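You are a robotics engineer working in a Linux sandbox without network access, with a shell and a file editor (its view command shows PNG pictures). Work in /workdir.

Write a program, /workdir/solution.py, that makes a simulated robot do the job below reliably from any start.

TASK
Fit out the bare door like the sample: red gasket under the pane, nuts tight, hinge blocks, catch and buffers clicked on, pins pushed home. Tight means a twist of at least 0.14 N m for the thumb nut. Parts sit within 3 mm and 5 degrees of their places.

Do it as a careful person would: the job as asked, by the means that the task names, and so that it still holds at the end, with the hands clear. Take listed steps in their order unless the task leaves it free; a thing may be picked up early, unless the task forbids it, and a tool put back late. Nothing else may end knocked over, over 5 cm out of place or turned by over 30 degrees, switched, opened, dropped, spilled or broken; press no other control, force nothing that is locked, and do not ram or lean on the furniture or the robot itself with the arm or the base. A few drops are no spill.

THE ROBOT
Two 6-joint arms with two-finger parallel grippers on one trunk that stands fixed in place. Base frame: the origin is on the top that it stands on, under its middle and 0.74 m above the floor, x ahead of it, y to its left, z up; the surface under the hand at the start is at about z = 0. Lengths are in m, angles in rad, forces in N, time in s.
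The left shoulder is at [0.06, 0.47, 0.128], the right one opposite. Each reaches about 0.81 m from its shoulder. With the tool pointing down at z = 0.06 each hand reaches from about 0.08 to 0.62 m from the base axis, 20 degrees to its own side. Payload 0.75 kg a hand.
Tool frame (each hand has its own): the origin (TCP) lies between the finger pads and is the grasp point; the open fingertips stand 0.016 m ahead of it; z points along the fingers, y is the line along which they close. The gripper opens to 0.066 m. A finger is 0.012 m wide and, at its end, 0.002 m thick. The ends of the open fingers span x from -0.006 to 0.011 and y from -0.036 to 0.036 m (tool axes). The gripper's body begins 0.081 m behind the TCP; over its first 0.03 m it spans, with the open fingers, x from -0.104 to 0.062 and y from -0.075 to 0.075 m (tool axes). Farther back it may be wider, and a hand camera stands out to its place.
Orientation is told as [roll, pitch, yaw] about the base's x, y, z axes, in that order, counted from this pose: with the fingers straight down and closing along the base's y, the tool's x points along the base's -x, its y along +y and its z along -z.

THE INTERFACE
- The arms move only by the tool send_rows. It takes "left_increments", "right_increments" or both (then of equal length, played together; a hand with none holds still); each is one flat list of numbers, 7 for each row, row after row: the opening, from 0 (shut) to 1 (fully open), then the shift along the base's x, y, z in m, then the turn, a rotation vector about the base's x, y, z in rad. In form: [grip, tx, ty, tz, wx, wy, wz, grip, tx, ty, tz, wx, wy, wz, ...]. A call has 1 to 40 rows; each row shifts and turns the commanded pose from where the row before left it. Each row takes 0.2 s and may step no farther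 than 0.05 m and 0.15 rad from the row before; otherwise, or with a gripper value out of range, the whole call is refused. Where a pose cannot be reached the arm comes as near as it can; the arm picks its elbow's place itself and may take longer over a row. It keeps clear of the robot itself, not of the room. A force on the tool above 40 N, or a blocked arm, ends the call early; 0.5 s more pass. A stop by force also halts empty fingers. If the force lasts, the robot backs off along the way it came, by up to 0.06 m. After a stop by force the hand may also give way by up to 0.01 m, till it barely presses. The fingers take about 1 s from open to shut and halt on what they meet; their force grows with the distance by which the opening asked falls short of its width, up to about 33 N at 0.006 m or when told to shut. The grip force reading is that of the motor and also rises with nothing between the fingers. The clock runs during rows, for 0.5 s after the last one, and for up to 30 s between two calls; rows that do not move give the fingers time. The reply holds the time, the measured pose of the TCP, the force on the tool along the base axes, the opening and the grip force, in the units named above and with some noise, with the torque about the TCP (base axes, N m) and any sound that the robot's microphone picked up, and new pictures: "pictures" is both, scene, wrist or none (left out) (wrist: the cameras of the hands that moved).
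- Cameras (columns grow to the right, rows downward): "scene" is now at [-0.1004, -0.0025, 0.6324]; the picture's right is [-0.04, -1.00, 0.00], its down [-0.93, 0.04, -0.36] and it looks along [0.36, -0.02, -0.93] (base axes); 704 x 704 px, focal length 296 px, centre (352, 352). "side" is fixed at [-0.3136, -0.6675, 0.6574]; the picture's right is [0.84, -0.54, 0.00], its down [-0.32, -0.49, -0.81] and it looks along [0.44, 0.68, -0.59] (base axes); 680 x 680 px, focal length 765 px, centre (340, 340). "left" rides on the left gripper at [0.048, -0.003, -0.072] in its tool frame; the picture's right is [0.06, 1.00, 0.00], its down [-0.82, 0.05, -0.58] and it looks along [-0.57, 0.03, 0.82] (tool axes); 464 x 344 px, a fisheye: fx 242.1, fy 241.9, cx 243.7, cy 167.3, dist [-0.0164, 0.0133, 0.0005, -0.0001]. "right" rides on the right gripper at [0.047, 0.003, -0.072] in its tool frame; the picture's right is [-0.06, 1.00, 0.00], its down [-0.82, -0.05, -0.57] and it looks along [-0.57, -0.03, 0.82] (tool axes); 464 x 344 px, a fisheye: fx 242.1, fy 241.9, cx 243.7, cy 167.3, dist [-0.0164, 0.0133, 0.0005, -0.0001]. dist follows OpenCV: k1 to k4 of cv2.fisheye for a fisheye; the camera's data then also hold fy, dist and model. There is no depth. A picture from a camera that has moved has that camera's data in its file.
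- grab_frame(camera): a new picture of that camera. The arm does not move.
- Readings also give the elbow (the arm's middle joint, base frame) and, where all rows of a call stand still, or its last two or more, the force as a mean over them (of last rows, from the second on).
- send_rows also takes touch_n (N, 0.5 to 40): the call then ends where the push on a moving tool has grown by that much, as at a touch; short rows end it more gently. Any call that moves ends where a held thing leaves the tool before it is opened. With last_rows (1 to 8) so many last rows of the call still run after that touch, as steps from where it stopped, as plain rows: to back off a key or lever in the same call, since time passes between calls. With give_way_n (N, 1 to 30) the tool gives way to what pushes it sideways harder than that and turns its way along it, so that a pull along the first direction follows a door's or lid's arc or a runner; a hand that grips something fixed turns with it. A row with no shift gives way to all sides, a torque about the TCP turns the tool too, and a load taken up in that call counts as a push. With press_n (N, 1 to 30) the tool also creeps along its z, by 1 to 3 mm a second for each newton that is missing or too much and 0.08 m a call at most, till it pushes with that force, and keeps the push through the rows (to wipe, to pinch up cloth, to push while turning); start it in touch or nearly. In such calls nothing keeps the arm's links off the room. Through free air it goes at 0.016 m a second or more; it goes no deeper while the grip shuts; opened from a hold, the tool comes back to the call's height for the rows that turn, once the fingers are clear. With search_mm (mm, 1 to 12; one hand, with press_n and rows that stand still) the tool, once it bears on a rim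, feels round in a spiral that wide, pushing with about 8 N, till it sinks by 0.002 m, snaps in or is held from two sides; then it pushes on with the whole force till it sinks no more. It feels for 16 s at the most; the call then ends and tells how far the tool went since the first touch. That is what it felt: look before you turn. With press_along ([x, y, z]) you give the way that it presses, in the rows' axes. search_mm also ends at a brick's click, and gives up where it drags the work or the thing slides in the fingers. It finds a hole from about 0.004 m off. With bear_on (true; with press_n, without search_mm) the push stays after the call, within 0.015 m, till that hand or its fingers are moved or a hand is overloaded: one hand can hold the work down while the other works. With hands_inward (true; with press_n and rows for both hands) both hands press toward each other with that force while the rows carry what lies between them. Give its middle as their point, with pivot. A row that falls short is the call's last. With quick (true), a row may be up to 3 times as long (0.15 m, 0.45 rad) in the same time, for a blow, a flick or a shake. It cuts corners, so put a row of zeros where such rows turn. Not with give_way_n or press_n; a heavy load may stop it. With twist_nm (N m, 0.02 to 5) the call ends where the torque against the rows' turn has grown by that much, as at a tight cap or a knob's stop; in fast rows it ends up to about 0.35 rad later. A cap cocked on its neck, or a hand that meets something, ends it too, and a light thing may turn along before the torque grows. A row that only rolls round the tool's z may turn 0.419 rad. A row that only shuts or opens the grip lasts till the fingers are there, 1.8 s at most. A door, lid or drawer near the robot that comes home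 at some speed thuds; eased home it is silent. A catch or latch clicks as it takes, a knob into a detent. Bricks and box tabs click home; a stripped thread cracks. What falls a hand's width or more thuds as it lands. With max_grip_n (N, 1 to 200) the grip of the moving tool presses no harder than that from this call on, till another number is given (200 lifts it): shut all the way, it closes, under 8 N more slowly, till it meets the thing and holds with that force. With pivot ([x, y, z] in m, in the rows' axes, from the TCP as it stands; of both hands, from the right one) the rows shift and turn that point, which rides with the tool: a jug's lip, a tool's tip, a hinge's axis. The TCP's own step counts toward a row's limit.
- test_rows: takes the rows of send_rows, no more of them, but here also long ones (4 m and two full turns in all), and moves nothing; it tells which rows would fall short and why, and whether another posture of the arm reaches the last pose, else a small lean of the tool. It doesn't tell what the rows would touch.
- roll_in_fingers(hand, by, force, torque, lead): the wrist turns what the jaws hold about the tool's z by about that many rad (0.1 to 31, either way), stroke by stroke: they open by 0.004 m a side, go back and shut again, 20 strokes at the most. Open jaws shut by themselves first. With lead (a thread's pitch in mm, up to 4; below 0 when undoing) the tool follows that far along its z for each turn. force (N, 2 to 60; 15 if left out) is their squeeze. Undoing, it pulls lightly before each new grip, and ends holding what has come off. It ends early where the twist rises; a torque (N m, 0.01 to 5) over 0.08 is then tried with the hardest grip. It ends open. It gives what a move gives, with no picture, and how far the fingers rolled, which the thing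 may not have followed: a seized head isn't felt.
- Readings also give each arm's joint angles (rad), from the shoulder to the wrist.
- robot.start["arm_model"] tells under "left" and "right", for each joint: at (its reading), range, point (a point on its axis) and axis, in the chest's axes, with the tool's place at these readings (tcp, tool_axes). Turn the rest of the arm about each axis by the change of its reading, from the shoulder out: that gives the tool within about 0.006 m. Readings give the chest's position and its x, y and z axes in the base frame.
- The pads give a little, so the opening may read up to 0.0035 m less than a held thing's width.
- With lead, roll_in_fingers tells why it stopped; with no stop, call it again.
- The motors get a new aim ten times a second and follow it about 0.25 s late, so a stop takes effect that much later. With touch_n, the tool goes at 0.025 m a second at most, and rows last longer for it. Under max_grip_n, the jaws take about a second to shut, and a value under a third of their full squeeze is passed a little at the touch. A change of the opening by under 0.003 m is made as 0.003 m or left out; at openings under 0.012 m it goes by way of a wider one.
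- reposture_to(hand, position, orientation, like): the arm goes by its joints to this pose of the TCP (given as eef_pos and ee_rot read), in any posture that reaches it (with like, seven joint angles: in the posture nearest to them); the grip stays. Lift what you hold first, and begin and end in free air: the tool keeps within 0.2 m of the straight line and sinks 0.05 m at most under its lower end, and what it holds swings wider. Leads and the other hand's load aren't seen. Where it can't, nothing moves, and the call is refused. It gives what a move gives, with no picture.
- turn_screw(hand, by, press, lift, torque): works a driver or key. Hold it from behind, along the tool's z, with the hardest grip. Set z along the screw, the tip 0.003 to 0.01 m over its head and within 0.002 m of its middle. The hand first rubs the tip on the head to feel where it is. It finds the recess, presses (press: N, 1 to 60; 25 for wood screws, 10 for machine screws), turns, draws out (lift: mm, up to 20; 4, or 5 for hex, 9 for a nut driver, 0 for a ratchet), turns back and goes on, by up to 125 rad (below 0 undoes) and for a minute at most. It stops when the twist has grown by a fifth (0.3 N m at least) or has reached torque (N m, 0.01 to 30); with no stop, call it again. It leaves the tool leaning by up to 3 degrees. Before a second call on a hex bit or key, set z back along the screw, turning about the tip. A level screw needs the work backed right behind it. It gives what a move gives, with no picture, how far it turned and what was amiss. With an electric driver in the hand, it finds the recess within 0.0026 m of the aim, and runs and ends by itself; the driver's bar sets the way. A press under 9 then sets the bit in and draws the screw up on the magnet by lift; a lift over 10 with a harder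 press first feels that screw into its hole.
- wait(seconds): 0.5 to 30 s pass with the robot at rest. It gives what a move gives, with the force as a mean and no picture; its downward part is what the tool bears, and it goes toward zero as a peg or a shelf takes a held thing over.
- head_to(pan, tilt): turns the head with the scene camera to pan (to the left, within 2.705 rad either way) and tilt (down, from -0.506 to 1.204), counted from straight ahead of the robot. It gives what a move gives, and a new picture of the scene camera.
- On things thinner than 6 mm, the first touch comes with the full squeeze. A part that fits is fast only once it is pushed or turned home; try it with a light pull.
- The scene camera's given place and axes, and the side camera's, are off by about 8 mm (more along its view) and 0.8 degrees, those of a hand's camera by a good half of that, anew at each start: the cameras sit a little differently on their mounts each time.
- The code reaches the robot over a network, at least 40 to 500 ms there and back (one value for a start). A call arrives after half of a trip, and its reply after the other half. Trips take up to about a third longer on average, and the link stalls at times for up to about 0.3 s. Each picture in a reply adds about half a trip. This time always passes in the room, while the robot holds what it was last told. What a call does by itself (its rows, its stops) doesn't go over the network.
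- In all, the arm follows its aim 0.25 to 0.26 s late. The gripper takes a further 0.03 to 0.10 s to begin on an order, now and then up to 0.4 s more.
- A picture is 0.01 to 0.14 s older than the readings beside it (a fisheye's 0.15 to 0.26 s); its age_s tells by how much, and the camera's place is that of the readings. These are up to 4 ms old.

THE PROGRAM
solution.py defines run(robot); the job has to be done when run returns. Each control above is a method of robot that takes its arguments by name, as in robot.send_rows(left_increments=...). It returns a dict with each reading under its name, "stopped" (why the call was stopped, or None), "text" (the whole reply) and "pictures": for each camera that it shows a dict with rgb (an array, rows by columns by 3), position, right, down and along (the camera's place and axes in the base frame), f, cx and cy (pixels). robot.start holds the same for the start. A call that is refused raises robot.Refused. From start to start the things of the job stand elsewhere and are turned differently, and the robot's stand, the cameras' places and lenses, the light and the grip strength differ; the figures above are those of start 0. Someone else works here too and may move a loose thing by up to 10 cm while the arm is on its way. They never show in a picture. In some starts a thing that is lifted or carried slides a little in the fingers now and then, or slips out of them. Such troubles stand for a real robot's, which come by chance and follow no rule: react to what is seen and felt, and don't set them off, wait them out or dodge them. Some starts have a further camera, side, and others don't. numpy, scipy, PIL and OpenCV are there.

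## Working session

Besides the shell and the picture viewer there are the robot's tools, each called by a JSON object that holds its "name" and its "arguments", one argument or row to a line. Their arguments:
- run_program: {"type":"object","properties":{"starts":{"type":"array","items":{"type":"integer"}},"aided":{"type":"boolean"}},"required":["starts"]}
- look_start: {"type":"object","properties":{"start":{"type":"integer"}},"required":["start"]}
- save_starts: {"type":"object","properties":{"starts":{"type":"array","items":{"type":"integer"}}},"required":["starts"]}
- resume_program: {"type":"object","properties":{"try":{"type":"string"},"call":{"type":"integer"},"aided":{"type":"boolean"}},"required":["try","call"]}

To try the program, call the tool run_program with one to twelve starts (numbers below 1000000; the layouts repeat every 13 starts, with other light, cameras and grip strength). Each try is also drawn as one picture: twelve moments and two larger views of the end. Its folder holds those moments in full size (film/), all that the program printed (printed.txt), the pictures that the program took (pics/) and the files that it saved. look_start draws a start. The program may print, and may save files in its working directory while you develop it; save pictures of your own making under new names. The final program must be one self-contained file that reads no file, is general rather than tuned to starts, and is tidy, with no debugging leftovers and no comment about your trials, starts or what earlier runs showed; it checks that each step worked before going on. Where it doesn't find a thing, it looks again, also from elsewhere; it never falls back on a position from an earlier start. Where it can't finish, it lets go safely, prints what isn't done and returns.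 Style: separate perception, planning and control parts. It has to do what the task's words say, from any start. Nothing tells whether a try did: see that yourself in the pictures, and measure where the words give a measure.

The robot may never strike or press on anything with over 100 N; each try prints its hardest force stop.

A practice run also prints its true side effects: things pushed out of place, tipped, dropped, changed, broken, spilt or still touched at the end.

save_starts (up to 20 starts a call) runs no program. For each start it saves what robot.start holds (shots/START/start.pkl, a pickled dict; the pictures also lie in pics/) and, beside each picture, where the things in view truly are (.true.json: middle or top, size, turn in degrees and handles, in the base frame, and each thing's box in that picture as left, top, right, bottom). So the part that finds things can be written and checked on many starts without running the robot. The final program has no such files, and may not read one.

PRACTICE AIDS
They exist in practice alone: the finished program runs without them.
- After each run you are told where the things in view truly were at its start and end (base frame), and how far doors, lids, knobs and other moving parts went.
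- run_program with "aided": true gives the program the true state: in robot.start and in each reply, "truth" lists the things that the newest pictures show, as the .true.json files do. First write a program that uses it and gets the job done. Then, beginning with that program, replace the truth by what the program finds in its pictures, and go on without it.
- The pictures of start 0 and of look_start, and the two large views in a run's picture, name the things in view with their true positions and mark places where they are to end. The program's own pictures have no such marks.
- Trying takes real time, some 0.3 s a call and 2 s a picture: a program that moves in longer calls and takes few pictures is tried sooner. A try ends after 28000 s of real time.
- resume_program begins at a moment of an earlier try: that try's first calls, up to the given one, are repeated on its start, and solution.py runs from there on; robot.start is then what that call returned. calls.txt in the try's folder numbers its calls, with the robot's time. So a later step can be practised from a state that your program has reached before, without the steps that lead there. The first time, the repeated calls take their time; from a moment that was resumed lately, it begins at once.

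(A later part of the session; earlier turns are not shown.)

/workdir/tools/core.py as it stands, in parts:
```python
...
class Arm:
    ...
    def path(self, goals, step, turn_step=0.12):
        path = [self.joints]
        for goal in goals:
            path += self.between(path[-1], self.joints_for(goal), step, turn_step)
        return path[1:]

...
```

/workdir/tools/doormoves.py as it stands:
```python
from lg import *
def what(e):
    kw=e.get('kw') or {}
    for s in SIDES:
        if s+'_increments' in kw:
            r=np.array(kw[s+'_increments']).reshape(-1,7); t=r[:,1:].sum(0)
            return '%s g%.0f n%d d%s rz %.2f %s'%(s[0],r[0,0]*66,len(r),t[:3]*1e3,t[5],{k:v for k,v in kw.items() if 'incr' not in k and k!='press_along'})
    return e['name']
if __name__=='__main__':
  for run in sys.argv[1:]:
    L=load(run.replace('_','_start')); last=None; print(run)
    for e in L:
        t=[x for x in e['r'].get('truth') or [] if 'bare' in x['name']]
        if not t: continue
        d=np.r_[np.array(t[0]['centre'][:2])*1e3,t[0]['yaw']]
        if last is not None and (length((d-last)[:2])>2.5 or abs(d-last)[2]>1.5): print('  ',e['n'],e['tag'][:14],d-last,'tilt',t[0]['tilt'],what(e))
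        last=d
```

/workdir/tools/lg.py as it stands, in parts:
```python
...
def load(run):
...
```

```bash
cd /workdir && sed -n 88,95p runs/011_start24/notes.txt | cut -c1-260; cat > /tmp/t2.py <<'E'
import sys; sys.path.insert(0,'/workdir/tools')
from lg import *
L=load('011_start24')
np.set_printoptions(precision=2)
for e in L:
    if 115<=e['n']<=120 or e['n'] in (153,154,182,190,284,285,286):
        r=e['r']; print(e['n'],e['name'],{k:(len(v)//7 if 'incr' in k else v) for k,v in e['kw'].items()})
        if 'left_eef_pos' in r: print('  L',np.array(r['left_eef_pos'])*1e3,np.array(r['left_ee_rot']),np.array(r['left_joint angles']),r['left_contact_force'],'R',np.array(r['right_eef_pos'])*1e3)
        if e['n']==118:
            rows=np.array(e['kw']['left_increments']).reshape(-1,7); print(np.c_[np.cumsum(rows[:,1:4],0)*1e3,rows[:,4:]*10]); print(r['text'][-400:])
print(L[0]['r']['arm_model']['left']['range'])
E
./py /tmp/t2.py; grep -c "out of reach" runs/01[01]_*/notes.txt
```

```text
[113 211s]   enter [ 0.0  0.0] at [-1.0  0.3 12.0] tilt [-3.3 -3.5 -2.3] F [ 0.5 -2.6  1.8]
[114 212s]   lower [ 0.7  0.3  4.5] F [  3.2 -16.1  -0.7]
[115 213s]   lower [ 0.3 -0.1 -0.9] F [ 1.1 -3.2  2.6]
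[117 216s]   > send_rows  left hand out of reach, approached as far as the arm can: row 5 (row 5: joint 5 at its end (1 is at the shoulder); short by 0.006 m and 0.0 rad)
[117 216s]   door ok sur 2 share 0.94 0/6 22/24 56/56 45/45 [ 0.1  0.4 -1.2 -2.2  0.4  0.5]
[117 216s]   SEATED sur 0 share 0.95 130/148 28/28 148/148 28/28 [ 0.3 -0.1  0.3  2.2  4.0  0.2]
[118 218s]   > send_rows  left hand out of reach, approached as far as the arm can: row 1 (row 1: joint 5 at its end (1 is at the shoulder); short by 0.03 m and 0.017 rad)
[118 218s] TAKE right thumb nut [  31.9 -220.0    0.0]
115 send_rows {'left_increments': 3}
  L [ 136.10   18.40   24.20] [ 0.02  0.69 -1.21] [ 1.37  1.03  0.00  0.71  0.10  2.08  0.17] [1.1, -3.2, 2.6] R [ 297.60 -614.40  204.00]
116 send_rows {'left_increments': 1}
  L [ 136.00   19.20   23.10] [ 0.03  0.70 -1.20] [ 1.37  1.04  0.00  0.71  0.09  2.08  0.17] [-0.4, -1.2, 1.8] R [ 297.60 -614.50  204.00]
117 send_rows {'left_increments': 8, 'pictures': 'wrist'}
  L [ 135.70   19.00   71.50] [ 0.02  0.69 -1.20] [ 1.37  0.99  0.00  0.64  0.10  2.19  0.19] [2.1, -12.0, -0.1] R [ 297.60 -614.40  204.00]
118 send_rows {'left_increments': 25}
  L [ 135.40   20.20   75.20] [ 0.02  0.69 -1.20] [ 1.37  0.98  0.00  0.65  0.10  2.19  0.19] [3.6, -13.1, -0.6] R [ 297.60 -614.40  204.00]
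[[ -0.33   1.93  33.21   0.11   0.02  -0.01]
 [ 23.97  39.75  46.02  -0.01   0.04   0.64]
 [ 40.26  76.30  56.69  -0.00  -0.00   0.63]
 [ 52.46 113.20  67.36  -0.00  -0.00   0.62]
 [ 60.61 150.08  78.03   0.00  -0.01   0.61]
 [ 64.75 186.58  88.70   0.00  -0.01   0.61]
 [ 64.97 222.36  99.38   0.00  -0.01   0.60]
 [ 85.38 234.87 100.70  -0.33  -0.23   0.79]
 [104.67 249.17 102.02  -0.30  -0.26   0.79]
 [122.67 265.16 103.35  -0.28  -0.28   0.78]
 [139.24 282.71 104.67  -0.25  -0.31   0.78]
 [154.25 301.72 105.99  -0.22  -0.33   0.78]
 [167.57 322.02 107.32  -0.19  -0.35   0.78]
 [179.08 343.48 108.65  -0.16  -0.37   0.77]
 [188.69 365.92 109.97  -0.12  -0.38   0.77]
 [196.30 389.19 111.30  -0.09  -0.39   0.77]
 [201.86 413.11 112.62  -0.05  -0.39   0.77]
 [205.29 437.49 113.95  -0.01  -0.40   0.77]
 [206.58 462.14 115.28   0.02  -0.40   0.76]
 [205.69 486.88 116.61   0.06  -0.39   0.76]
 [202.62 511.51 117.93   0.10  -0.39   0.76]
 [197.38 535.84 119.26   0.13  -0.37   0.76]
 [190.00 559.68 120.59   0.17  -0.36   0.76]
 [180.53 582.84 121.92   0.20  -0.34   0.76]
 [169.02 605.13 123.24   0.23  -0.32   0.76]]
 -0.6, 0.7]
right_ft_torque: [0.04, -0.02, -0.02]
right_grip_width: 0.0
right_grip_force: 26.0
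right_joint angles: [-0.574, -0.248, 0.0, 1.918, 0.04, 1.496, -0.017]
right_elbow: [0.0469, -0.4611, 0.4328]
left joints allow a turn about the tool's z of: [3.142, -2.793]
chest position: [0.0, 0.0001, 0.1282]
chest axes: [[1.0, 0.0, 0.0], [0.0, 1.0, 0.0], [0.0, 0.0, 1.0]]
head pan, tilt: [0.056, 1.152]
119 test_rows {'right_increments': 11}
120 send_rows {'right_increments': 22, 'pictures': 'wrist'}
  L [ 135.10   20.30   75.90] [ 0.02  0.69 -1.20] [ 1.37  0.97  0.00  0.65  0.10  2.19  0.19] [3.0, -10.5, -0.6] R [ 136.00 -231.10  133.90]
153 send_rows {'right_increments': 3, 'pictures': 'wrist'}
  L [ 134.90   20.30   78.40] [ 0.02  0.68 -1.20] [ 1.37  0.97  0.00  0.66  0.10  2.20  0.19] [0.0, 3.0, -1.6] R [  31.80 -229.90   91.30]
154 send_rows {'left_increments': 3}
  L [ 135.00   20.30   81.80] [ 0.02  0.68 -1.20] [ 1.37  0.96  0.00  0.66  0.10  2.19  0.19] [1.8, -12.2, -0.3] R [  31.80 -229.70   91.50]
182 send_rows {'left_increments': 3}
  L [ 134.20   20.20   91.70] [ 0.02  0.66 -1.20] [ 1.37  0.93  0.00  0.67  0.11  2.19  0.20] [2.7, -12.7, 1.4] R [  31.90 -228.20   93.20]
190 send_rows {'left_increments': 25}
  L [ 134.00   21.70  100.40] [ 0.02  0.65 -1.20] [ 1.37  0.91  0.00  0.68  0.11  2.19  0.20] [2.7, -12.5, 0.5] R [  31.30 -229.60   91.00]
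284 send_rows {'right_increments': 1}
  L [ 133.80   22.50  104.60] [ 0.02  0.64 -1.20] [ 1.37  0.90  0.00  0.68  0.10  2.20  0.20] [-0.5, 1.7, -1.1] R [  33.00 -229.10   20.30]
285 send_rows {'right_increments': 6}
  L [ 133.80   22.50  104.80] [ 0.02  0.64 -1.20] [ 1.37  0.90  0.00  0.68  0.10  2.20  0.20] [-0.1, 1.2, -0.4] R [  31.00 -229.50   88.60]
286 send_rows {'left_increments': 25}
  L [ 302.10  617.60  205.20] [-0.00 -0.04  0.53] [-0.55 -0.27  0.00  1.93  0.00  1.44 -0.02] [3.4, 1.8, 1.7] R [  31.00 -228.20   90.20]
[[-3.05433, 3.05433], [-1.81514, 1.22173], [0.0, 0.0], [0.03491, 3.10669], [-3.05433, 3.05433], [-1.8326, 2.19911], [-3.05433, 3.05433]]
runs/010_start0/notes.txt:0
runs/010_start1/notes.txt:0
runs/010_start2/notes.txt:0
runs/010_start3/notes.txt:0
runs/010_start4/notes.txt:0
runs/010_start5/notes.txt:0
runs/011_start2/notes.txt:0
runs/011_start20/notes.txt:0
runs/011_start21/notes.txt:0
runs/011_start22/notes.txt:0
runs/011_start23/notes.txt:8
runs/011_start24/notes.txt:6
runs/011_start26/notes.txt:0
runs/011_start27/notes.txt:0
```

```bash
cd /workdir && for s in 2 22 26 27; do ./py tools/doormoves.py 011_$s | cut -c1-130 | head -24; done; cat /tmp/n3.py
```

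```text
011_2
   292 place thumb nu [-2.0  4.0  1.0] tilt 0 r g0 n29 d[ 0.0  0.0  0.0] rz -5.68 {'twist_nm': 0.1}
   310 place thumb nu [-5.0 -5.0 -2.0] tilt 0 r g28 n9 d[ 0.0  0.0  0.0] rz 2.59 {'pictures': 'wrist'}
   311 place thumb nu [-8.0 -5.0 -4.0] tilt 0 r g28 n4 d[-25.5  -0.7  12.0] rz -0.01 {}
   412 place thumb nu [-2.0 -2.0 -1.0] tilt 0 r g0 n2 d[ 0.0  0.0  0.0] rz -0.04 {}
   967 place thumb nu [-2.0 -5.0  0.0] tilt 0 r g28 n7 d[ 0.0  0.0  0.0] rz 1.78 {'pictures': 'wrist'}
   968 place thumb nu [-5.0 -4.0  1.0] tilt 0 r g28 n3 d[-19.2  -1.7  10.8] rz 0.00 {}
   992 place thumb nu [ 0.0 -4.0  0.0] tilt 0 r g28 n1 d[ 0.0  0.0  0.0] rz 0.00 {}
011_22
   364 place thumb nu [-2.0 -4.0 -1.0] tilt 0 r g0 n29 d[ 0.0  0.0  0.0] rz -5.68 {'twist_nm': 0.1}
   435 place thumb nu [ 0.0 -3.0  0.0] tilt 0 r g0 n29 d[ 0.0  0.0  0.0] rz -5.67 {'twist_nm': 0.1}
011_26
   261 place thumb nu [-2.0 -3.0  1.0] tilt 0 r g0 n29 d[ 0.0  0.0  0.0] rz -5.70 {'twist_nm': 0.1}
011_27
   75 place gasket [ 3.0 -3.0 -1.0] tilt 0 l g57 n1 d[ 0.0  0.0  0.0] rz 0.00 {}
   277 place thumb nu [ 0.0 -3.0 -1.0] tilt 0 r g0 n29 d[ 0.0  0.0  0.0] rz -5.65 {'twist_nm': 0.1}
   317 place thumb nu [-3.0 -2.0  0.0] tilt 0 r g0 n29 d[ 0.0  0.0  0.0] rz -5.66 {'twist_nm': 0.1}
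   434 place thumb nu [-3.0 -4.0  1.0] tilt 0 r g28 n6 d[ 0.0  0.0  0.0] rz 1.46 {'pictures': 'wrist'}
   435 place thumb nu [-4.0 -4.0  2.0] tilt 0 r g28 n3 d[-19.2  -2.7  12.7] rz -0.01 {}
   441 place thumb nu [-1.0 -3.0  0.0] tilt 0 r g0 n1 d[ 0.0  0.0  0.0] rz 0.00 {}
   459 place thumb nu [-3.0 -5.0  1.0] tilt 0 r g28 n1 d[ 0.0  0.0  0.0] rz 0.00 {}
   717 place thumb nu [-5.0  1.0  0.0] tilt 0 r g0 n29 d[ 0.0  0.0  0.0] rz -5.68 {'twist_nm': 0.1}
   807 place thumb nu [-3.0 -5.0 -1.0] tilt 0 r g28 n10 d[ 0.0  0.0  0.0] rz 3.21 {'pictures': 'wrist'}
   855 place thumb nu [-3.0 -6.0 -1.0] tilt 0 r g28 n3 d[-19.4  -4.0  12.0] rz -0.00 {}
from lg import *
import re
for s in (2,20,21,22,23,24,26,27):
    run='011_start%d'%s; L=load(run); by={e['n']:e for e in L}
    N=open(f'runs/{run}/notes.txt').read().split('\n')
    def nut(n,p):
        for k in range(n,n-4,-1):
            t=by[k]['r'].get('truth') or []
            ns=[x for x in t if 'nut' in x['name'] and length((np.array(x['centre'])-p)[:2])<0.012]; d=[x for x in t if 'bare' in x['name']]
            if ns and d: return ns[0]['yaw']-d[0]['yaw']
        return np.nan
    y0=None
    for l in N:
        m=re.match(r'\[(\d+) ',l)
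        if not m: continue
        n=int(m.group(1)); 
        if 'right_eef_pos' not in by.get(n,{'r':{}})['r']: continue
        p=np.array(by[n]['r']['right_eef_pos'])
        if ' rests ' in l and 'w 2' not in l: y0=nut(n,p); dr=[]; print('\n',s,n,'grip %.0f'%by[n]['r']['right_grip_force'],end=' ')
        if ' turned ' in l: dr.append(by[n]['r']['right_ft_torque'][2])
        if ' stopped [' in l: print('| stop %.0f'%((y0-nut(n,p)+180)%360-180),end=' ')
        if ' tight [' in l:
            v=[float(x) for x in re.findall(r'[\d.]+',l.split('tight [')[1].split(']')[0])]
            print('-> %.0f'%((y0-nut(n,p)+180)%360-180),'NOT' if 'NOT' in l else '','peak3 %.0f'%max(np.mean(v[i:i+3]) for i in range(max(1,len(v)-2))),'base %.0f'%(1e3*np.mean(dr)),end=' ')
```

```bash
cd /workdir && grep -h "tight" runs/011_start{2,22,26,27,23}/notes.txt | cut -c1-170 | head -48; sed -n 112,150p runs/011_start26/notes.txt | cut -c1-170
```

```text
[191 360s]    NOT tight [ 220.0  290.0  180.0  270.0  160.0  140.0  170.0  160.0  130.0  120.0  110.0   90.0  120.0  220.0  180.0] target 0.270
[216 388s]    NOT tight [ 220.0  170.0  240.0  240.0  230.0  210.0  210.0  160.0  190.0  130.0   80.0  110.0   80.0  230.0  230.0] target 0.270
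[237 410s]    NOT tight [ 130.0  160.0   90.0  180.0  100.0  130.0  160.0  200.0  220.0  230.0  220.0  200.0  250.0  190.0  220.0] target 0.270
[259 434s]    NOT tight [ 210.0  250.0  230.0  200.0  240.0   10.0  110.0  160.0  110.0  170.0  190.0  190.0  110.0   60.0   60.0] target 0.270
[282 458s]    NOT tight [ 230.0  200.0  220.0  200.0  240.0  190.0  200.0  180.0  120.0  120.0   80.0  130.0  180.0  220.0  290.0] target 0.270
[284 460s] TROUBLE it does not get tight
[307 490s]    NOT tight [  50.0  100.0   80.0   50.0   70.0   70.0   80.0   60.0   80.0   70.0  100.0   30.0   50.0   80.0   90.0] target 0.270
[368 587s]    NOT tight [ 60.0  60.0  80.0  70.0  60.0  40.0  60.0  70.0  70.0  30.0  40.0  50.0  30.0  50.0  30.0] target 0.270
[393 616s]    NOT tight [ 190.0  260.0  260.0  250.0  210.0  250.0  210.0  180.0  160.0  150.0  120.0   90.0  180.0  240.0  240.0] target 0.270
[414 638s]    NOT tight [ 150.0  190.0  200.0  210.0   90.0  200.0  140.0  150.0  100.0  180.0  220.0  230.0   60.0   90.0   50.0] target 0.270
[435 660s]    tight [ 250.0  210.0  170.0  270.0  190.0  150.0  140.0  180.0  140.0  250.0  390.0] target 0.270
[522 822s]    NOT tight [ 170.0  230.0  220.0  220.0  170.0  250.0  160.0  180.0  200.0  130.0  100.0  100.0   50.0  140.0  250.0] target 0.290
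[543 846s]    NOT tight [ 200.0  220.0  210.0  220.0  200.0  240.0  190.0  160.0  190.0  140.0  150.0  100.0  150.0  220.0  200.0] target 0.290
[564 868s]    NOT tight [ 210.0  230.0  280.0  260.0  200.0  190.0  180.0  160.0  130.0   90.0  130.0   90.0  130.0  120.0  230.0] target 0.290
[584 888s]    NOT tight [ 260.0  200.0  180.0  280.0  210.0  190.0  220.0  170.0  150.0  140.0  100.0   70.0  150.0  200.0  250.0] target 0.290
[602 913s]    tight [ 360.0  320.0   60.0  180.0  230.0  250.0  200.0  250.0  340.0  420.0] target 0.290
[695 1091s]    NOT tight [ 110.0  230.0  210.0  260.0  260.0  200.0  180.0  210.0   50.0  160.0  200.0  150.0  170.0  180.0  150.0] target 0.270
[719 1117s]    NOT tight [ 240.0  210.0  210.0  200.0  180.0  150.0  130.0  100.0  150.0  160.0  200.0  220.0  230.0  250.0  240.0] target 0.270
[741 1140s]    NOT tight [ 280.0  210.0  160.0  220.0  200.0   90.0  150.0  130.0  150.0  150.0  160.0  240.0  230.0  270.0  240.0] target 0.270
[764 1164s]    NOT tight [ 260.0  240.0  280.0  160.0  200.0  180.0  110.0  100.0  130.0   90.0  190.0  170.0  200.0  200.0  260.0] target 0.270
[785 1186s]    NOT tight [ 240.0  210.0  220.0  230.0  200.0  180.0  140.0   90.0  100.0  110.0  110.0  150.0  200.0  250.0  310.0] target 0.270
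[787 1187s] TROUBLE it does not get tight
[810 1214s]    NOT tight [ 250.0  230.0  220.0  140.0  250.0  190.0  160.0  140.0   80.0  120.0   90.0  150.0  130.0  260.0  240.0] target 0.270
[831 1235s]    NOT tight [ 220.0  250.0  210.0   60.0  100.0  210.0  170.0  140.0  170.0  180.0  160.0  240.0  360.0  130.0  120.0] target 0.270
[854 1259s]    NOT tight [ 180.0  220.0  250.0  250.0   60.0  120.0  140.0  140.0  190.0  160.0  120.0  250.0  290.0   80.0  120.0] target 0.270
[876 1283s]    NOT tight [ 140.0  280.0  210.0  250.0  230.0   90.0  170.0  200.0  160.0  170.0  260.0  230.0  140.0  340.0  330.0] target 0.270
[899 1307s]    NOT tight [ 220.0  240.0  150.0  260.0  190.0  130.0  200.0   80.0  110.0   40.0   70.0  130.0  180.0  260.0  250.0] target 0.270
[920 1329s]    NOT tight [ 250.0  240.0  210.0  270.0  170.0  230.0  150.0  180.0  120.0  120.0  110.0  110.0  150.0  150.0  260.0] target 0.270
[943 1353s]    NOT tight [ 230.0  290.0  270.0  210.0  240.0  200.0  180.0  150.0  150.0   90.0   70.0  110.0  160.0  240.0  270.0] target 0.270
[964 1378s]    NOT tight [ 30.0  60.0  80.0  40.0  40.0  40.0  50.0  60.0  20.0  70.0  40.0  60.0  90.0  60.0  80.0] target 0.270
[990 1406s]    NOT tight [ 130.0   20.0   40.0  100.0   70.0   90.0   80.0   70.0   70.0   70.0   30.0  110.0   90.0   80.0   30.0] target 0.270
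[199 388s]    tight [ 180.0  200.0  200.0  240.0  210.0  310.0  270.0  270.0] target 0.280
[286 555s]    NOT tight [ 260.0  220.0  270.0  270.0  200.0  240.0  250.0  140.0  120.0  150.0  120.0   80.0  170.0  180.0  210.0] target 0.270
[297 569s]    tight [ 210.0  240.0  260.0  290.0  270.0] target 0.270
[375 727s]    tight [ 200.0  190.0  200.0  250.0  220.0  290.0  260.0  250.0  270.0  280.0  290.0] target 0.270
[459 887s]    tight [ 150.0  180.0  230.0  270.0  260.0  290.0  330.0] target 0.280
[215 386s]    tight [ 180.0  170.0  230.0  200.0  270.0  230.0  270.0  200.0  160.0  290.0  260.0  310.0] target 0.260
[291 545s]    tight [ 200.0  260.0  190.0  200.0  290.0  300.0  260.0] target 0.270
[381 710s]    tight [ 140.0  110.0  160.0  160.0  180.0  200.0  170.0  240.0  250.0  240.0  190.0  320.0  320.0] target 0.270
[459 866s]    tight [ 160.0  230.0  260.0  340.0] target 0.270
[280 536s]    tight [ 250.0  330.0  320.0] target 0.290
[366 714s]    NOT tight [ 250.0  210.0  190.0  220.0  140.0  250.0  170.0  300.0  210.0  220.0   90.0  130.0  120.0  110.0  170.0] target 0.280
[387 742s]    NOT tight [ 210.0  260.0  210.0  230.0  220.0  200.0  180.0  200.0  120.0  150.0  140.0  110.0  140.0  180.0  160.0] target 0.280
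[408 768s]    NOT tight [ 200.0  230.0  270.0  140.0  220.0  220.0  180.0  190.0  160.0  130.0  130.0  120.0  140.0  190.0  230.0] target 0.280
[431 799s]    NOT tight [ 350.0  130.0  140.0  150.0   70.0  170.0  230.0    0.0   30.0  120.0   60.0  110.0  130.0  230.0   10.0] target 0.280
[457 833s]    NOT tight [  70.0  100.0   30.0   60.0   90.0  110.0   90.0   30.0   40.0   50.0   50.0   40.0   50.0   60.0  110.0] target 0.280
[459 835s] TROUBLE it does not get tight
[482 867s]    tight [ 240.0  270.0  260.0  230.0  120.0  100.0  180.0  140.0  180.0  160.0  180.0  160.0  260.0  350.0  330.0] target 0.270
[158 264s]     dip 5.4: 0.41 [-0.2  0.2  2.7] F [ 0.1 -2.5  4.1]
[159 265s]     dip 5.4: 1.05 [ 0.1 -0.4 -3.0] F [-0.4 -3.0  6.2]
[159 265s]   enter [ 0.0  0.0] at [ 0.3  0.3  5.5] tilt [ 3.6 -2.5  0.3] F [-0.4 -3.0  6.2]
[159 265s]    rests [ 1.1 -0.6  9.3] lean [-2.2 -4.3] roll -2.84 F [-0.4 -3.0  6.2] Tz 0.020 w 18.8
[160 271s]    turned [ 0.9 -0.0  8.4] lean [ 0.6 -4.1] roll 2.85 F [-0.6 -4.0  5.7] Tz 0.060 w 18.8
[163 278s]   door ok sur 1 share 1.00 37/37 38/38 41/41 [-0.4 -0.0 -0.3 -0.6 -1.4 -0.7]
[163 278s]     centre [ 2.0  1.6  3.3 15.1 -7.1 -0.0]
[164 279s]     centre [ 0.7 -0.7 -2.1 -1.3  3.0 -2.0]
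[165 280s]     centre [ 0.1  0.7 -2.5  6.4  5.8  6.1]
[167 282s]    regripped [-0.5  0.3  6.2] lean [ 5.8 -6.1] roll -2.84 F [-1.4 -4.7  3.1] Tz -0.070 w 18.8
[168 290s]    turned [-0.4  0.1  5.7] lean [ 5.2 -6.7] roll 2.84 F [ 0.3 -1.9  1.5] Tz 0.060 w 18.5
[171 296s]   door ok sur 0 share 0.99 38/38 37/37 39/40 [-0.3  0.2 -0.3 -1.2  0.7  1.5]
[171 296s]     centre [ 0.4 -0.3  3.7  9.7  0.7 -0.0]
[172 297s]     centre [-1.1 -1.2 -3.1 -3.9 12.4  6.1]
[173 298s]     centre [ 0.3  1.3  1.3 14.4  3.3 -3.0]
[175 300s]    regripped [-0.4  0.1  6.0] lean [ 2.4 -4.7] roll -2.84 F [-0.4 -1.7  2.2] Tz -0.030 w 18.5
[176 308s]    turned [-0.3  0.0  5.5] lean [ 2.9 -6.4] roll 2.84 F [ 0.3  0.0  0.9] Tz 0.030 w 18.5
[179 314s]   door ok sur 0 share 0.99 39/39 37/37 39/40 [-0.1  0.3 -0.3 -0.2 -0.2 -0.6]
[179 314s]     centre [-0.1 -0.3  2.8  6.7  3.1 -0.0]
[180 315s]     centre [ 0.2  0.5 -2.3  5.7  6.5 -0.1]
[181 316s]    regripped [ 0.4 -0.1 10.7] lean [ 7.8 -4.1] roll -2.85 F [ 1.7  5.7  0.6] Tz 0.040 w 18.5
[182 323s]    turned [ 1.7 -1.1 10.5] lean [ 2.8 -6.5] roll 2.84 F [ 0.7  1.2  0.6] Tz 0.040 w 18.5
[185 328s]   door ok sur 2 share 1.00 39/39 38/38 46/46 [-0.9  1.1 -0.1 -0.9  1.1 12.5]
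[185 328s]     centre [-1.2 -1.3 -4.2 -2.7  8.2  0.0]
[186 330s]     centre [-0.0  0.1  2.2 10.8 -2.0 -5.1]
[187 331s]    regripped [ 0.8 -0.7  5.1] lean [ -3.8 -14.6] roll -2.85 F [-0.9 -3.4  0.7] Tz 0.000 w 18.5
[188 341s]    turned [ 1.6 -0.5  4.2] lean [-10.1 -21.9] roll 2.83 F [ 0.0  0.0  3.8] Tz 0.130 w 18.5
[191 347s]   door ok sur 2 share 0.99 39/39 35/36 39/39 [-1.3  0.7 -0.4 -1.1  0.2  6.4]
[191 347s]     centre [-0.8 -0.4  4.1 16.3 -5.2 -0.1]
[192 348s]     centre [-0.1 -0.4 -2.9  8.9 -1.4 -1.1]
[193 349s]     centre [ 0.6  0.4  1.9 17.2 -7.2  1.8]
[194 350s]    regripped [ 0.4 -0.6  5.7] lean [ -7.2 -17.2] roll -2.83 F [-0.2 -3.2  2.8] Tz 0.050 w 18.8
[195 357s]    turned [ 1.2 -0.1  5.4] lean [ -9.3 -21.2] roll 2.84 F [-0.2 -1.4  3.3] Tz 0.060 w 18.5
[198 362s]   door ok sur 0 share 0.99 39/39 36/37 39/39 [-0.4  0.4 -0.1 -0.1  1.0  3.4]
[198 362s]     centre [-0.9  0.3  2.5 19.2 -6.1 -0.1]
[199 364s]     centre [  0.7  -0.6  -2.3  11.6 -10.3  -6.3]
[200 364s]     centre [ 0.4  1.4 -2.7 17.2 -8.5  0.7]
[202 367s]    regripped [-1.8  1.1  7.5] lean [-2.0 -6.9] roll -2.84 F [ 0.8 -1.2  6.8] Tz -0.070 w 18.5
[203 374s]   > send_rows STOP:stopped in row 20 (right hand): the torque grew by the amount asked; the commanded pose is now the measured one stopped in row 20 (right han
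```

```bash
cd /workdir && awk -F'[][ ]' '$2>=238 && $2<=316' runs/011_start2/notes.txt | cut -c1-170; cat > /tmp/t3.py <<'E'
import sys; sys.path.insert(0,'/workdir/tools')
from lg import *
run,a,b,side=sys.argv[1],int(sys.argv[2]),int(sys.argv[3]),sys.argv[4]
L=load(run.replace('_','_start'))
for e in L:
    r=e['r']
    if a<=e['n']<=b and side+'_eef_pos' in r:
        rows=np.array(e['kw'].get(side+'_increments',[0]*7)).reshape(-1,7)
        d=[x for x in (r.get('truth') or []) if 'bare' in x['name']]
        print(e['n'],'g%.0f n%d'%(rows[0,0]*66,len(rows)),'cmd',rows[:,1:4].sum(0)*1e3,'%.2f'%rows[:,6].sum(),'pos',np.array(r[side+'_eef_pos'])*1e3,'rot',np.array(r[side+'_ee_rot'])[:2]*1e3,'F',np.array(r[side+'_contact_force']),'Tz %.2f w %.1f'%(r[side+'_ft_torque'][2],r[side+'_grip_width']*1e3),(np.round(np.array(d[0]['centre'][:2])*1e3),d[0]['yaw']) if d else '', 'STOP' if r['stopped'] else '')
E
./py /tmp/t3.py 011_2 283 312 right
```

```text
[240 414s]   door ok sur 1 share 1.00 16/16 64/64 44/44 [-0.6  0.8 -0.1  0.2  0.1  7.4]
[240 414s]     centre [ -1.5   0.4  -0.9 -10.6   4.7  -0.0]
[241 415s]     centre [-0.4  0.9 -1.0 -6.7  1.7  0.3]
[242 416s]     centre [  0.6  -0.3  -0.7 -12.4  -2.7  -2.9]
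[243 417s]    regripped [ 0.1  0.5  8.0] lean [-1.3 12.5] roll -2.84 F [ 1.0 -0.7  4.8] Tz 0.050 w 18.7
[244 418s]   > send_rows STOP:stopped in row 3 (right hand): the torque grew by the amount asked; the commanded pose is now the measured one stopped in row 3 (right hand)
[244 418s]    stopped [-0.2  1.5  7.8] lean [-4.4 15.4] roll -2.38 F [-1.5 -0.5 -0.6] Tz -0.130 w 18.5
[259 434s]    NOT tight [ 210.0  250.0  230.0  200.0  240.0   10.0  110.0  160.0  110.0  170.0  190.0  190.0  110.0   60.0   60.0] target 0.270
[262 437s]   door ok sur 3 share 1.00 15/15 68/68 44/44 [-0.7  1.4 -0.1  0.4  0.4 15.4]
[262 437s]     centre [ -3.6  -1.5   0.3 -17.8  -1.0  -0.1]
[263 438s]     centre [ -1.0   0.2   1.3 -11.3 -12.4  -1.5]
[264 439s]     centre [  0.2   1.0   1.4  -7.4 -15.4  -1.2]
[266 442s]    regripped [ 0.7 -0.6  4.4] lean [-20.4   7.6] roll -2.83 F [ 0.6 -0.6  4.8] Tz 0.080 w 18.7
[267 443s]   > send_rows STOP:stopped in row 4 (right hand): the torque grew by the amount asked; the commanded pose is now the measured one stopped in row 4 (right hand)
[267 443s]    stopped [ 0.2 -3.0  4.6] lean [-26.1   2.3] roll -2.35 F [-0.2  0.6 -0.5] Tz -0.180 w 18.7
[282 458s]    NOT tight [ 230.0  200.0  220.0  200.0  240.0  190.0  200.0  180.0  120.0  120.0   80.0  130.0  180.0  220.0  290.0] target 0.270
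[284 460s] TROUBLE it does not get tight
[285 462s]    rests [-3.0 -0.7 79.8] lean [-29.2   9.9] roll -1.76 F [-0.7  0.3 -3.3] Tz 0.020 w 28.6
[286 464s]   door ok sur 0 share 0.99 55/55 4/5 95/95 62/63 [-0.9  0.1  0.2 -0.0 -0.7  7.2]
[287 465s]   door ok sur 0 share 1.00 24/24 35/35 65/65 79/79 [ 0.2 -0.0  0.2  0.4  0.1 -2.9]
[289 468s]     centre [-0.4 -1.2 -4.9 -7.9  1.1  4.4]
[290 469s]     centre [ 0.5 -0.1  0.0  3.1 -2.2 -8.6]
[291 470s]    regripped [-0.4 -0.0  7.1] lean [-0.7 -2.9] roll -2.84 F [-0.9 -3.7  2.6] Tz 0.120 w 18.5
[292 475s]   > send_rows STOP:stopped in row 11 (right hand): the held thing left the tool; the commanded pose is now the measured one stopped in row 11 (right hand): the
[292 475s]    stopped [ 7.6  6.4  6.9] lean [-18.3 -20.1] roll -0.84 F [ 0.1  1.4  0.9] Tz -0.080 w 0.0
[307 490s]    NOT tight [  50.0  100.0   80.0   50.0   70.0   70.0   80.0   60.0   80.0   70.0  100.0   30.0   50.0   80.0   90.0] target 0.270
[310 494s]   door ok sur 35 share 0.97 29/29 64/68 31/31 [ 0.1  7.9  1.1  1.9 -0.0 30.0]
[313 498s]     centre [  5.1  -0.5  -2.0  -3.5  -5.7 -12.4]
[314 499s]     centre [ 0.3  1.5 -2.0  4.3 15.9 -0.7]
[315 500s]     centre [ 0.4  0.1 -2.3 -3.0 16.6  1.0]
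[316 501s] TROUBLE it is not on its stud
283 g0 n1 cmd [ 0.0  0.0  0.0] 0.00 pos [208.9 -10.0  43.6] rot [-10.0 -91.0] F [-0.1  2.9 -0.4] Tz 0.17 w 18.5 (array([ 174.0,   16.0]), -73.0) 
284 g28 n1 cmd [ 0.0  0.0  0.0] 0.00 pos [209.7 -10.6  43.7] rot [ -9.0 -87.0] F [ 0.1  0.3 -0.3] Tz 0.03 w 28.6 (array([ 174.0,   16.0]), -73.0) 
285 g28 n6 cmd [  0.8   2.3  85.0] 0.01 pos [211.8  -8.3 118.7] rot [-14.0 -88.0] F [-0.7  0.3 -3.3] Tz 0.02 w 28.6 (array([ 174.0,   16.0]), -73.0) 
286 g28 n5 cmd [ -1.1  -2.5 -41.8] 0.01 pos [211.1  -9.6  92.5] rot [-14.0 -87.0] F [ 1.0  0.3  2.4] Tz -0.13 w 28.6 (array([ 174.0,   16.0]), -73.0) 
287 g28 n5 cmd [ 0.0  0.0  0.0] 1.08 pos [212.7 -10.0  88.2] rot [-77.0 -23.0] F [-0.2  0.0  0.8] Tz -0.10 w 28.6 (array([ 174.0,   16.0]), -73.0) 
288 g28 n5 cmd [  1.4  -1.1 -39.1] -0.02 pos [215.1 -12.4  52.9] rot [-56.0  -3.0] F [-0.2  0.3  2.1] Tz 0.08 w 28.6 (array([ 174.0,   16.0]), -73.0) 
289 g28 n2 cmd [-0.7  4.8  0.6] 0.00 pos [214.0 -10.4  50.1] rot [-56.0 -12.0] F [-1.3 -5.9 -0.5] Tz 0.04 w 28.6 (array([ 174.0,   16.0]), -73.0) 
290 g28 n3 cmd [-0.1 -1.1 -5.0] 0.02 pos [213.2 -11.3  45.2] rot [-52.0 -22.0] F [-1.4 -5.5  0.0] Tz -0.05 w 28.6 (array([ 174.0,   16.0]), -73.0) 
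291 g0 n1 cmd [ 0.0  0.0  0.0] 0.00 pos [213.5 -11.0  45.3] rot [-51.0 -21.0] F [-0.9 -3.7  2.6] Tz 0.12 w 18.5 (array([ 174.0,   17.0]), -73.0) 
292 g0 n29 cmd [ 0.0  0.0  0.0] -5.68 pos [222.2 -16.3  45.4] rot [ 64.0 -30.0] F [ 0.1  1.4  0.9] Tz -0.08 w 0.0 (array([ 172.0,   21.0]), -72.0) STOP
293 g0 n2 cmd [ 0.0  0.0  0.0] -0.04 pos [222.2 -16.4  45.4] rot [ 67.0 -28.0] F [ 1.5  1.7  1.7] Tz 0.05 w 0.0 (array([ 172.0,   21.0]), -72.0) 
294 g0 n2 cmd [ 0.0  0.0  0.0] -0.04 pos [222.1 -16.6  45.3] rot [ 66.0 -24.0] F [ 0.7  1.5  3.8] Tz 0.10 w 0.0 (array([ 172.0,   21.0]), -72.0) 
295 g0 n2 cmd [ 0.0  0.0  0.0] -0.04 pos [222.1 -16.7  45.3] rot [ 68.0 -21.0] F [ 1.5  2.6  2.0] Tz 0.08 w 0.0 (array([ 172.0,   21.0]), -72.0) 
296 g0 n2 cmd [ 0.0  0.0  0.0] -0.04 pos [222.1 -16.9  45.3] rot [ 73.0 -21.0] F [-0.5 -2.2 -0.5] Tz 0.05 w 0.0 (array([ 172.0,   21.0]), -72.0) 
297 g0 n2 cmd [ 0.0  0.0  0.0] -0.04 pos [222.1 -17.0  45.3] rot [ 73.0 -17.0] F [-0.6 -2.1  0.8] Tz 0.07 w 0.0 (array([ 172.0,   21.0]), -72.0) 
298 g0 n2 cmd [ 0.0  0.0  0.0] -0.04 pos [222.1 -17.1  45.3] rot [ 75.0 -14.0] F [ 0.6 -2.3  1.8] Tz 0.07 w 0.0 (array([ 172.0,   21.0]), -72.0) 
299 g0 n2 cmd [ 0.0  0.0  0.0] -0.04 pos [222.0 -17.2  45.3] rot [ 75.0 -11.0] F [ 1.5  0.0  2.7] Tz 0.08 w 0.0 (array([ 172.0,   21.0]), -72.0) 
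300 g0 n2 cmd [ 0.0  0.0  0.0] -0.04 pos [222.0 -17.3  45.3] rot [75.0 -7.0] F [ 1.2 -0.6  4.1] Tz 0.06 w 0.0 (array([ 172.0,   21.0]), -72.0) 
301 g0 n2 cmd [ 0.0  0.0  0.0] -0.04 pos [221.9 -17.4  45.3] rot [77.0 -4.0] F [-0.7 -0.3  2.1] Tz 0.08 w 0.0 (array([ 172.0,   21.0]), -72.0) 
302 g0 n2 cmd [ 0.0  0.0  0.0] -0.04 pos [221.8 -17.4  45.2] rot [ 77.0   0.0] F [ 0.4  0.0  2.0] Tz 0.07 w 0.0 (array([ 172.0,   21.0]), -72.0) 
303 g0 n2 cmd [ 0.0  0.0  0.0] -0.04 pos [221.7 -17.5  45.3] rot [ 82.0   2.0] F [-1.2 -1.7  0.2] Tz 0.10 w 0.0 (array([ 172.0,   21.0]), -72.0) 
304 g0 n2 cmd [ 0.0  0.0  0.0] -0.04 pos [221.8 -17.4  45.3] rot [ 82.0   3.0] F [ 0.0  0.8 -0.2] Tz 0.03 w 0.0 (array([ 172.0,   21.0]), -72.0) 
305 g0 n2 cmd [ 0.0  0.0  0.0] -0.04 pos [221.8 -17.4  45.4] rot [ 82.0   7.0] F [-1.3 -3.3 -0.2] Tz 0.05 w 0.0 (array([ 172.0,   21.0]), -72.0) 
306 g0 n2 cmd [ 0.0  0.0  0.0] -0.04 pos [222.0 -17.0  45.4] rot [ 80.0   9.0] F [ 2.0 -0.1  1.1] Tz 0.08 w 0.0 (array([ 172.0,   21.0]), -72.0) 
307 g0 n2 cmd [ 0.0  0.0  0.0] -0.04 pos [222.0 -16.9  45.5] rot [ 80.0  10.0] F [ 1.0  0.3  0.2] Tz 0.09 w 0.0 (array([ 172.0,   21.0]), -72.0) 
308 g0 n1 cmd [ 0.0  0.0  0.0] 0.00 pos [222.0 -16.9  45.5] rot [ 80.0  10.0] F [ 0.4 -0.4  0.2] Tz 0.06 w 0.0 (array([ 172.0,   21.0]), -72.0) 
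309 g28 n1 cmd [ 0.0  0.0  0.0] 0.00 pos [234.6 -20.9  45.4] rot [ 68.0   9.0] F [ 3.0 -3.1 -0.7] Tz 0.01 w 27.2 (array([ 172.0,   21.0]), -72.0) 
310 g28 n9 cmd [ 0.0  0.0  0.0] 2.59 pos [230.1 -15.2  43.2] rot [-53.0   3.0] F [ 4.6  8.4 -0.2] Tz -0.17 w 28.1 (array([ 167.0,   16.0]), -74.0) 
311 g28 n4 cmd [-25.5  -0.7  12.0] -0.01 pos [213.7 -20.1  51.4] rot [-49.0 -21.0] F [ 5.5  7.2 -0.9] Tz 0.01 w 27.9 (array([ 159.0,   11.0]), -78.0) 
312 g28 n3 cmd [ -6.4  10.4 -10.1] 0.02 pos [196.9 -10.9  49.3] rot [-54.0 -23.0] F [-1.2 -6.0 -0.4] Tz -0.03 w 28.4 (array([ 159.0,   10.0]), -78.0) 
```

```bash
cd /workdir && grep -n "left the hand\|SLID\|left the tool" runs/0{05,06,07,08,09,10,11}_*/notes.txt | cut -c1-140 | grep -v TROUBLE.*stopped; grep -h -B1 " rests " runs/011*/notes.txt | grep -v "^--" | cut -c1-150 | head -60
```

```text
runs/009_start2/notes.txt:127:[164 273s]   > send_rows STOP:stopped in row 3 (right hand): the held thing left the tool; the commanded pose 
runs/010_start1/notes.txt:85:[111 208s]   SLID
runs/010_start1/notes.txt:175:[221 426s]   SLID
runs/010_start2/notes.txt:86:[111 188s]   > send_rows STOP:stopped in row 8 (left hand): the held thing left the tool; the commanded pose is
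runs/010_start2/notes.txt:123:[157 263s]   SLID
runs/010_start2/notes.txt:154:[190 310s]   SLID
runs/010_start3/notes.txt:94:[117 195s]   > send_rows STOP:stopped in row 1 (left hand): the held thing left the tool; the commanded pose is
runs/010_start3/notes.txt:96:[118 197s]   > send_rows STOP:stopped in row 3 (left hand): the held thing left the tool; the commanded pose is
runs/010_start3/notes.txt:123:[142 225s]   SLID
runs/010_start3/notes.txt:141:[158 246s]   SLID
runs/010_start4/notes.txt:109:[134 233s]   SLID
runs/010_start4/notes.txt:117:[140 241s]   SLID
runs/010_start5/notes.txt:30:[50 103s]   > send_rows STOP:stopped in row 1 (left hand): the held thing left the tool; the commanded pose is 
runs/011_start2/notes.txt:81:[108 186s]   SLID
runs/011_start2/notes.txt:182:[292 475s]   > send_rows STOP:stopped in row 11 (right hand): the held thing left the tool; the commanded pose
runs/011_start2/notes.txt:233:[412 636s]   > send_rows STOP:stopped in row 2 (right hand): the held thing left the tool; the commanded pose 
runs/011_start2/notes.txt:481:[950 1364s]   > send_rows STOP:stopped in row 2 (right hand): the held thing left the tool; the commanded pose
runs/011_start2/notes.txt:490:[977 1393s]   > send_rows STOP:stopped in row 2 (right hand): the held thing left the tool; the commanded pose
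runs/011_start20/notes.txt:272:[344 563s]   SLID
runs/011_start20/notes.txt:338:[412 642s]   SLID
runs/011_start20/notes.txt:482:[566 825s]   SLID
runs/011_start22/notes.txt:61:[91 169s]   SLID
runs/011_start23/notes.txt:301:[408 760s]   > send_rows STOP:stopped in row 3 (right hand): the held thing left the tool; the commanded pose
runs/011_start24/notes.txt:83:[109 204s]   SLID
runs/011_start24/notes.txt:238:[429 611s]   > send_rows STOP:stopped in row 2 (right hand): the held thing left the tool; the commanded pose
runs/011_start26/notes.txt:28:[48 97s]   > send_rows STOP:stopped in row 1 (left hand): the held thing left the tool; the commanded pose is 
runs/011_start27/notes.txt:28:[48 116s]   > send_rows STOP:stopped in row 1 (left hand): the held thing left the tool; the commanded pose is
runs/011_start27/notes.txt:30:[49 118s]   > send_rows STOP:stopped in row 3 (left hand): the held thing left the tool; the commanded pose is
runs/011_start27/notes.txt:36:[53 126s] TROUBLE the gasket has left the hand
runs/011_start27/notes.txt:43:[66 153s]   > send_rows STOP:stopped in row 1 (left hand): the held thing left the tool; the commanded pose is
runs/011_start27/notes.txt:61:[87 192s]   > send_rows STOP:stopped in row 22 (left hand): the held thing left the tool; the commanded pose i
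runs/011_start27/notes.txt:105:[138 270s]   SLID
runs/011_start27/notes.txt:278:[431 799s]   > send_rows STOP:stopped in row 2 (right hand): the held thing left the tool; the commanded pose
runs/011_start27/notes.txt:285:[442 814s]   > send_rows STOP:stopped in row 4 (right hand): the held thing left the tool; the commanded pose
runs/011_start27/notes.txt:389:[717 1184s]   > send_rows STOP:stopped in row 7 (right hand): the held thing left the tool; the commanded pos
runs/011_start27/notes.txt:426:[823 1325s]   > send_rows STOP:stopped in row 2 (right hand): the held thing left the tool; the commanded pos
runs/011_start27/notes.txt:434:[847 1355s]   > send_rows STOP:stopped in row 1 (right hand): the held thing left the tool; the commanded pos
runs/011_start27/notes.txt:441:[860 1374s]   > send_rows STOP:stopped in row 4 (right hand): the held thing left the tool; the commanded pos
[138 235s]     dip 6.9: 0.02 [ 0.1 -0.0  1.2] F [-0.5 -6.4 13.4]
[138 235s]    rests [-0.8  1.6  9.9] lean [-2.7 -3.4] roll -2.86 F [-0.5 -6.4 13.4] Tz 0.010 w 18.5
[284 460s] TROUBLE it does not get tight
[285 462s]    rests [-3.0 -0.7 79.8] lean [-29.2   9.9] roll -1.76 F [-0.7  0.3 -3.3] Tz 0.020 w 28.6
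[352 561s]   enter [ 0.0  0.0] at [-2.2 -0.4  6.6] tilt [-4.7  0.0 -2.0] F [ -2.8 -10.0  17.1]
[352 561s]    rests [-1.8  1.3 14.2] lean [-6.1 -4.3] roll -2.88 F [ -2.8 -10.0  17.1] Tz -0.070 w 18.5
[462 696s]     dip 5.5: 0.10 [-0.3  0.0  1.0] F [-1.9 -8.2 12.6]
[462 696s]    rests [-0.1 -0.3 12.0] lean [ 1.1  0.6] roll -2.86 F [-1.9 -8.2 12.6] Tz -0.040 w 18.9
[631 951s]     dip 7.0: 0.31 [ 0.4  0.7 -0.2] F [-1.4 -7.7 12.6]
[631 951s]    rests [-0.7  0.5 10.7] lean [ -2.0 -15.9] roll -2.87 F [-1.4 -7.7 12.6] Tz -0.050 w 18.5
[787 1187s] TROUBLE it does not get tight
[788 1189s]    rests [-2.0 -0.2 77.4] lean [-3.6  5.3] roll -2.19 F [-0.2  1.1 -3.0] Tz 0.010 w 28.7
[160 256s]   enter [ 0.0  0.0] at [-0.2  0.4  6.3] tilt [ 2.6  8.4  2.5] F [-0.8 -4.1  6.0]
[160 256s]    rests [-0.9  1.6  7.4] lean [ 9.8 -0.9] roll -2.83 F [-0.8 -4.1  6.0] Tz -0.080 w 18.5
[237 407s]     dip 7.0: -0.00 [-0.4  0.0  1.4] F [-2.9 -9.8 12.5]
[237 407s]    rests [-0.8 -0.1  5.7] lean [ -6.9 -15.6] roll -2.87 F [-2.9 -9.8 12.5] Tz 0.060 w 18.9
[210 335s]   enter [ 0.0  0.0] at [-0.9 -0.0  6.6] tilt [ 3.1  2.6  9.7] F [ 1.2 -1.6  5.2]
[210 335s]    rests [-1.3  0.2 13.5] lean [ -2.7 -10.3] roll -2.83 F [ 1.2 -1.6  5.2] Tz 0.020 w 19.1
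[355 576s]     dip 6.8: 0.43 [ 0.5  1.1 -0.5] F [ 0.4 -4.7 14.4]
[355 576s]    rests [-0.5  0.0  7.1] lean [ -3.6 -13.8] roll -2.84 F [ 0.4 -4.7 14.4] Tz -0.060 w 18.3
[147 267s]     dip 7.0: 0.00 [ 0.2 -0.1  1.1] F [-3.7 -8.9 11.6]
[147 267s]    rests [ 0.9 -0.5 12.9] lean [-13.4 -20.7] roll -2.86 F [-3.7 -8.9 11.6] Tz 0.110 w 18.7
[226 426s]   enter [ 0.0  0.0] at [ 0.3  0.3  4.0] tilt [ 7.1 -0.2  2.1] F [-2.0 -3.5  5.2]
[226 426s]    rests [ 0.0 -0.2 12.6] lean [ 1.4 -5.5] roll -2.84 F [-2.0 -3.5  5.2] Tz -0.070 w 18.5
[323 606s]     dip 7.0: 0.01 [ 0.3 -0.2  1.5] F [-1.8 -8.6 14.0]
[323 606s]    rests [-0.4  0.3 10.1] lean [-2.5 -3.3] roll -2.84 F [-1.8 -8.6 14.0] Tz 0.080 w 18.5
[404 766s]     dip 7.0: -0.00 [-0.5  0.2  1.8] F [-3.1 -9.9 13.1]
[404 766s]    rests [-0.4 -0.9 10.4] lean [ -8.6 -15.0] roll -2.85 F [-3.1 -9.9 13.1] Tz 0.080 w 18.5
[165 267s]     dip 6.7: 0.42 [ 0.3  0.3 -1.7] F [ -4.8 -13.0  17.0]
[165 267s]    rests [-1.5  0.5  3.0] lean [-11.7 -16.4] roll -2.86 F [ -4.8 -13.0  17.0] Tz 0.000 w 18.4
[250 433s]     dip 7.0: 0.61 [-1.0 -1.0 -0.8] F [ 0.2 -3.1  6.9]
[250 433s]    rests [ 2.1 -0.5  8.5] lean [ -6.9 -22.8] roll -2.86 F [ 0.2 -3.1  6.9] Tz -0.090 w 18.5
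[326 592s]   enter [ 0.0  0.0] at [ 0.7  0.5  2.7] tilt [11.5  4.7 -2.9] F [-2.2 -5.1  3.8]
[326 592s]    rests [-0.4  0.5  5.8] lean [ 8.7 -6.7] roll -2.85 F [-2.2 -5.1  3.8] Tz 0.050 w 18.7
[403 744s]     dip 7.0: 0.07 [-0.6 -0.0  0.6] F [ -2.4 -12.1  17.6]
[403 744s]    rests [ 1.3 -0.8  6.4] lean [-3.2 -9.5] roll -2.84 F [ -2.4 -12.1  17.6] Tz 0.000 w 18.6
[408 760s] TROUBLE the right hand was stopped: stopped in row 3 (right hand): the held thing left the tool; the commanded pose is now the measured one
[409 761s]    rests [ 0.8 -0.8 63.1] lean [-2.5 -3.3] roll -2.83 F [ -3.7 -11.2  -1.3] Tz -0.020 w 26.6
[424 800s]   > send_rows  right hand out of reach, approached as far as the arm can: row 1 (row 1: the arm is stretched; short by 0.0 m and 0.122 rad)
[424 800s]    rests [ 104.5   96.4   79.4] lean [-122.6 -273.4] roll -2.81 F [-1.8 -6.0 -1.5] Tz 0.040 w 28.6
[424 800s] TROUBLE the right hand cannot get there
[424 800s]    rests [ 104.5   96.4   79.4] lean [-122.6 -273.4] roll -2.81 F [-1.8 -6.0 -1.5] Tz 0.040 w 28.6
[424 800s] TROUBLE the right hand cannot get there
[424 800s]    rests [ 104.5   96.4   79.4] lean [-122.6 -273.4] roll -2.81 F [-1.8 -6.0 -1.5] Tz 0.040 w 28.6
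[424 800s] TROUBLE the right hand cannot get there
[424 800s]    rests [ 104.5   96.4   79.4] lean [-122.6 -273.4] roll -2.81 F [-1.8 -6.0 -1.5] Tz 0.040 w 28.6
[424 800s] TROUBLE the right hand cannot get there
[424 800s]    rests [ 104.5   96.4   79.4] lean [-122.6 -273.4] roll -2.81 F [-1.8 -6.0 -1.5] Tz 0.040 w 28.6
[309 332s]   enter [ 0.0  0.0] at [-0.1  0.4  5.7] tilt [ 2.9 -4.3  1.8] F [-1.6 -4.2  7.2]
[309 332s]    rests [ 0.8 -0.5 12.3] lean [-11.4 -14.5] roll -2.85 F [-1.6 -4.2  7.2] Tz -0.040 w 18.6
[377 479s]   enter [ 0.0  0.0] at [-0.2  0.5  4.6] tilt [ 5.3  0.5  1.3] F [-0.3 -2.2  5.4]
[377 479s]    rests [-1.6  2.0  6.2] lean [ 4.3  1.9] roll -2.83 F [-0.3 -2.2  5.4] Tz -0.090 w 18.6
[159 265s]   enter [ 0.0  0.0] at [ 0.3  0.3  5.5] tilt [ 3.6 -2.5  0.3] F [-0.4 -3.0  6.2]
[159 265s]    rests [ 1.1 -0.6  9.3] lean [-2.2 -4.3] roll -2.84 F [-0.4 -3.0  6.2] Tz 0.020 w 18.8
[242 421s]     dip 5.1: 0.02 [ 0.6 -0.0  1.7] F [-0.1 -7.0 12.7]
[242 421s]    rests [-0.7  0.6 12.4] lean [-3.3 -7.6] roll -2.87 F [-0.1 -7.0 12.7] Tz -0.070 w 18.5
[321 585s]     dip 7.0: 0.24 [ 0.5  0.3 -0.7] F [-2.7 -8.1 16.1]
[321 585s]    rests [-0.9  0.5  7.3] lean [ 4.2  0.6] roll -2.87 F [-2.7 -8.1 16.1] Tz 0.100 w 18.5
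[408 747s]     dip 6.6: 0.32 [ 0.2  0.8 -0.1] F [-0.9 -7.5 14.7]
[408 747s]    rests [-1.3 -0.1  8.1] lean [ 5.8 -5.3] roll -2.87 F [-0.9 -7.5 14.7] Tz 0.050 w 18.5
```

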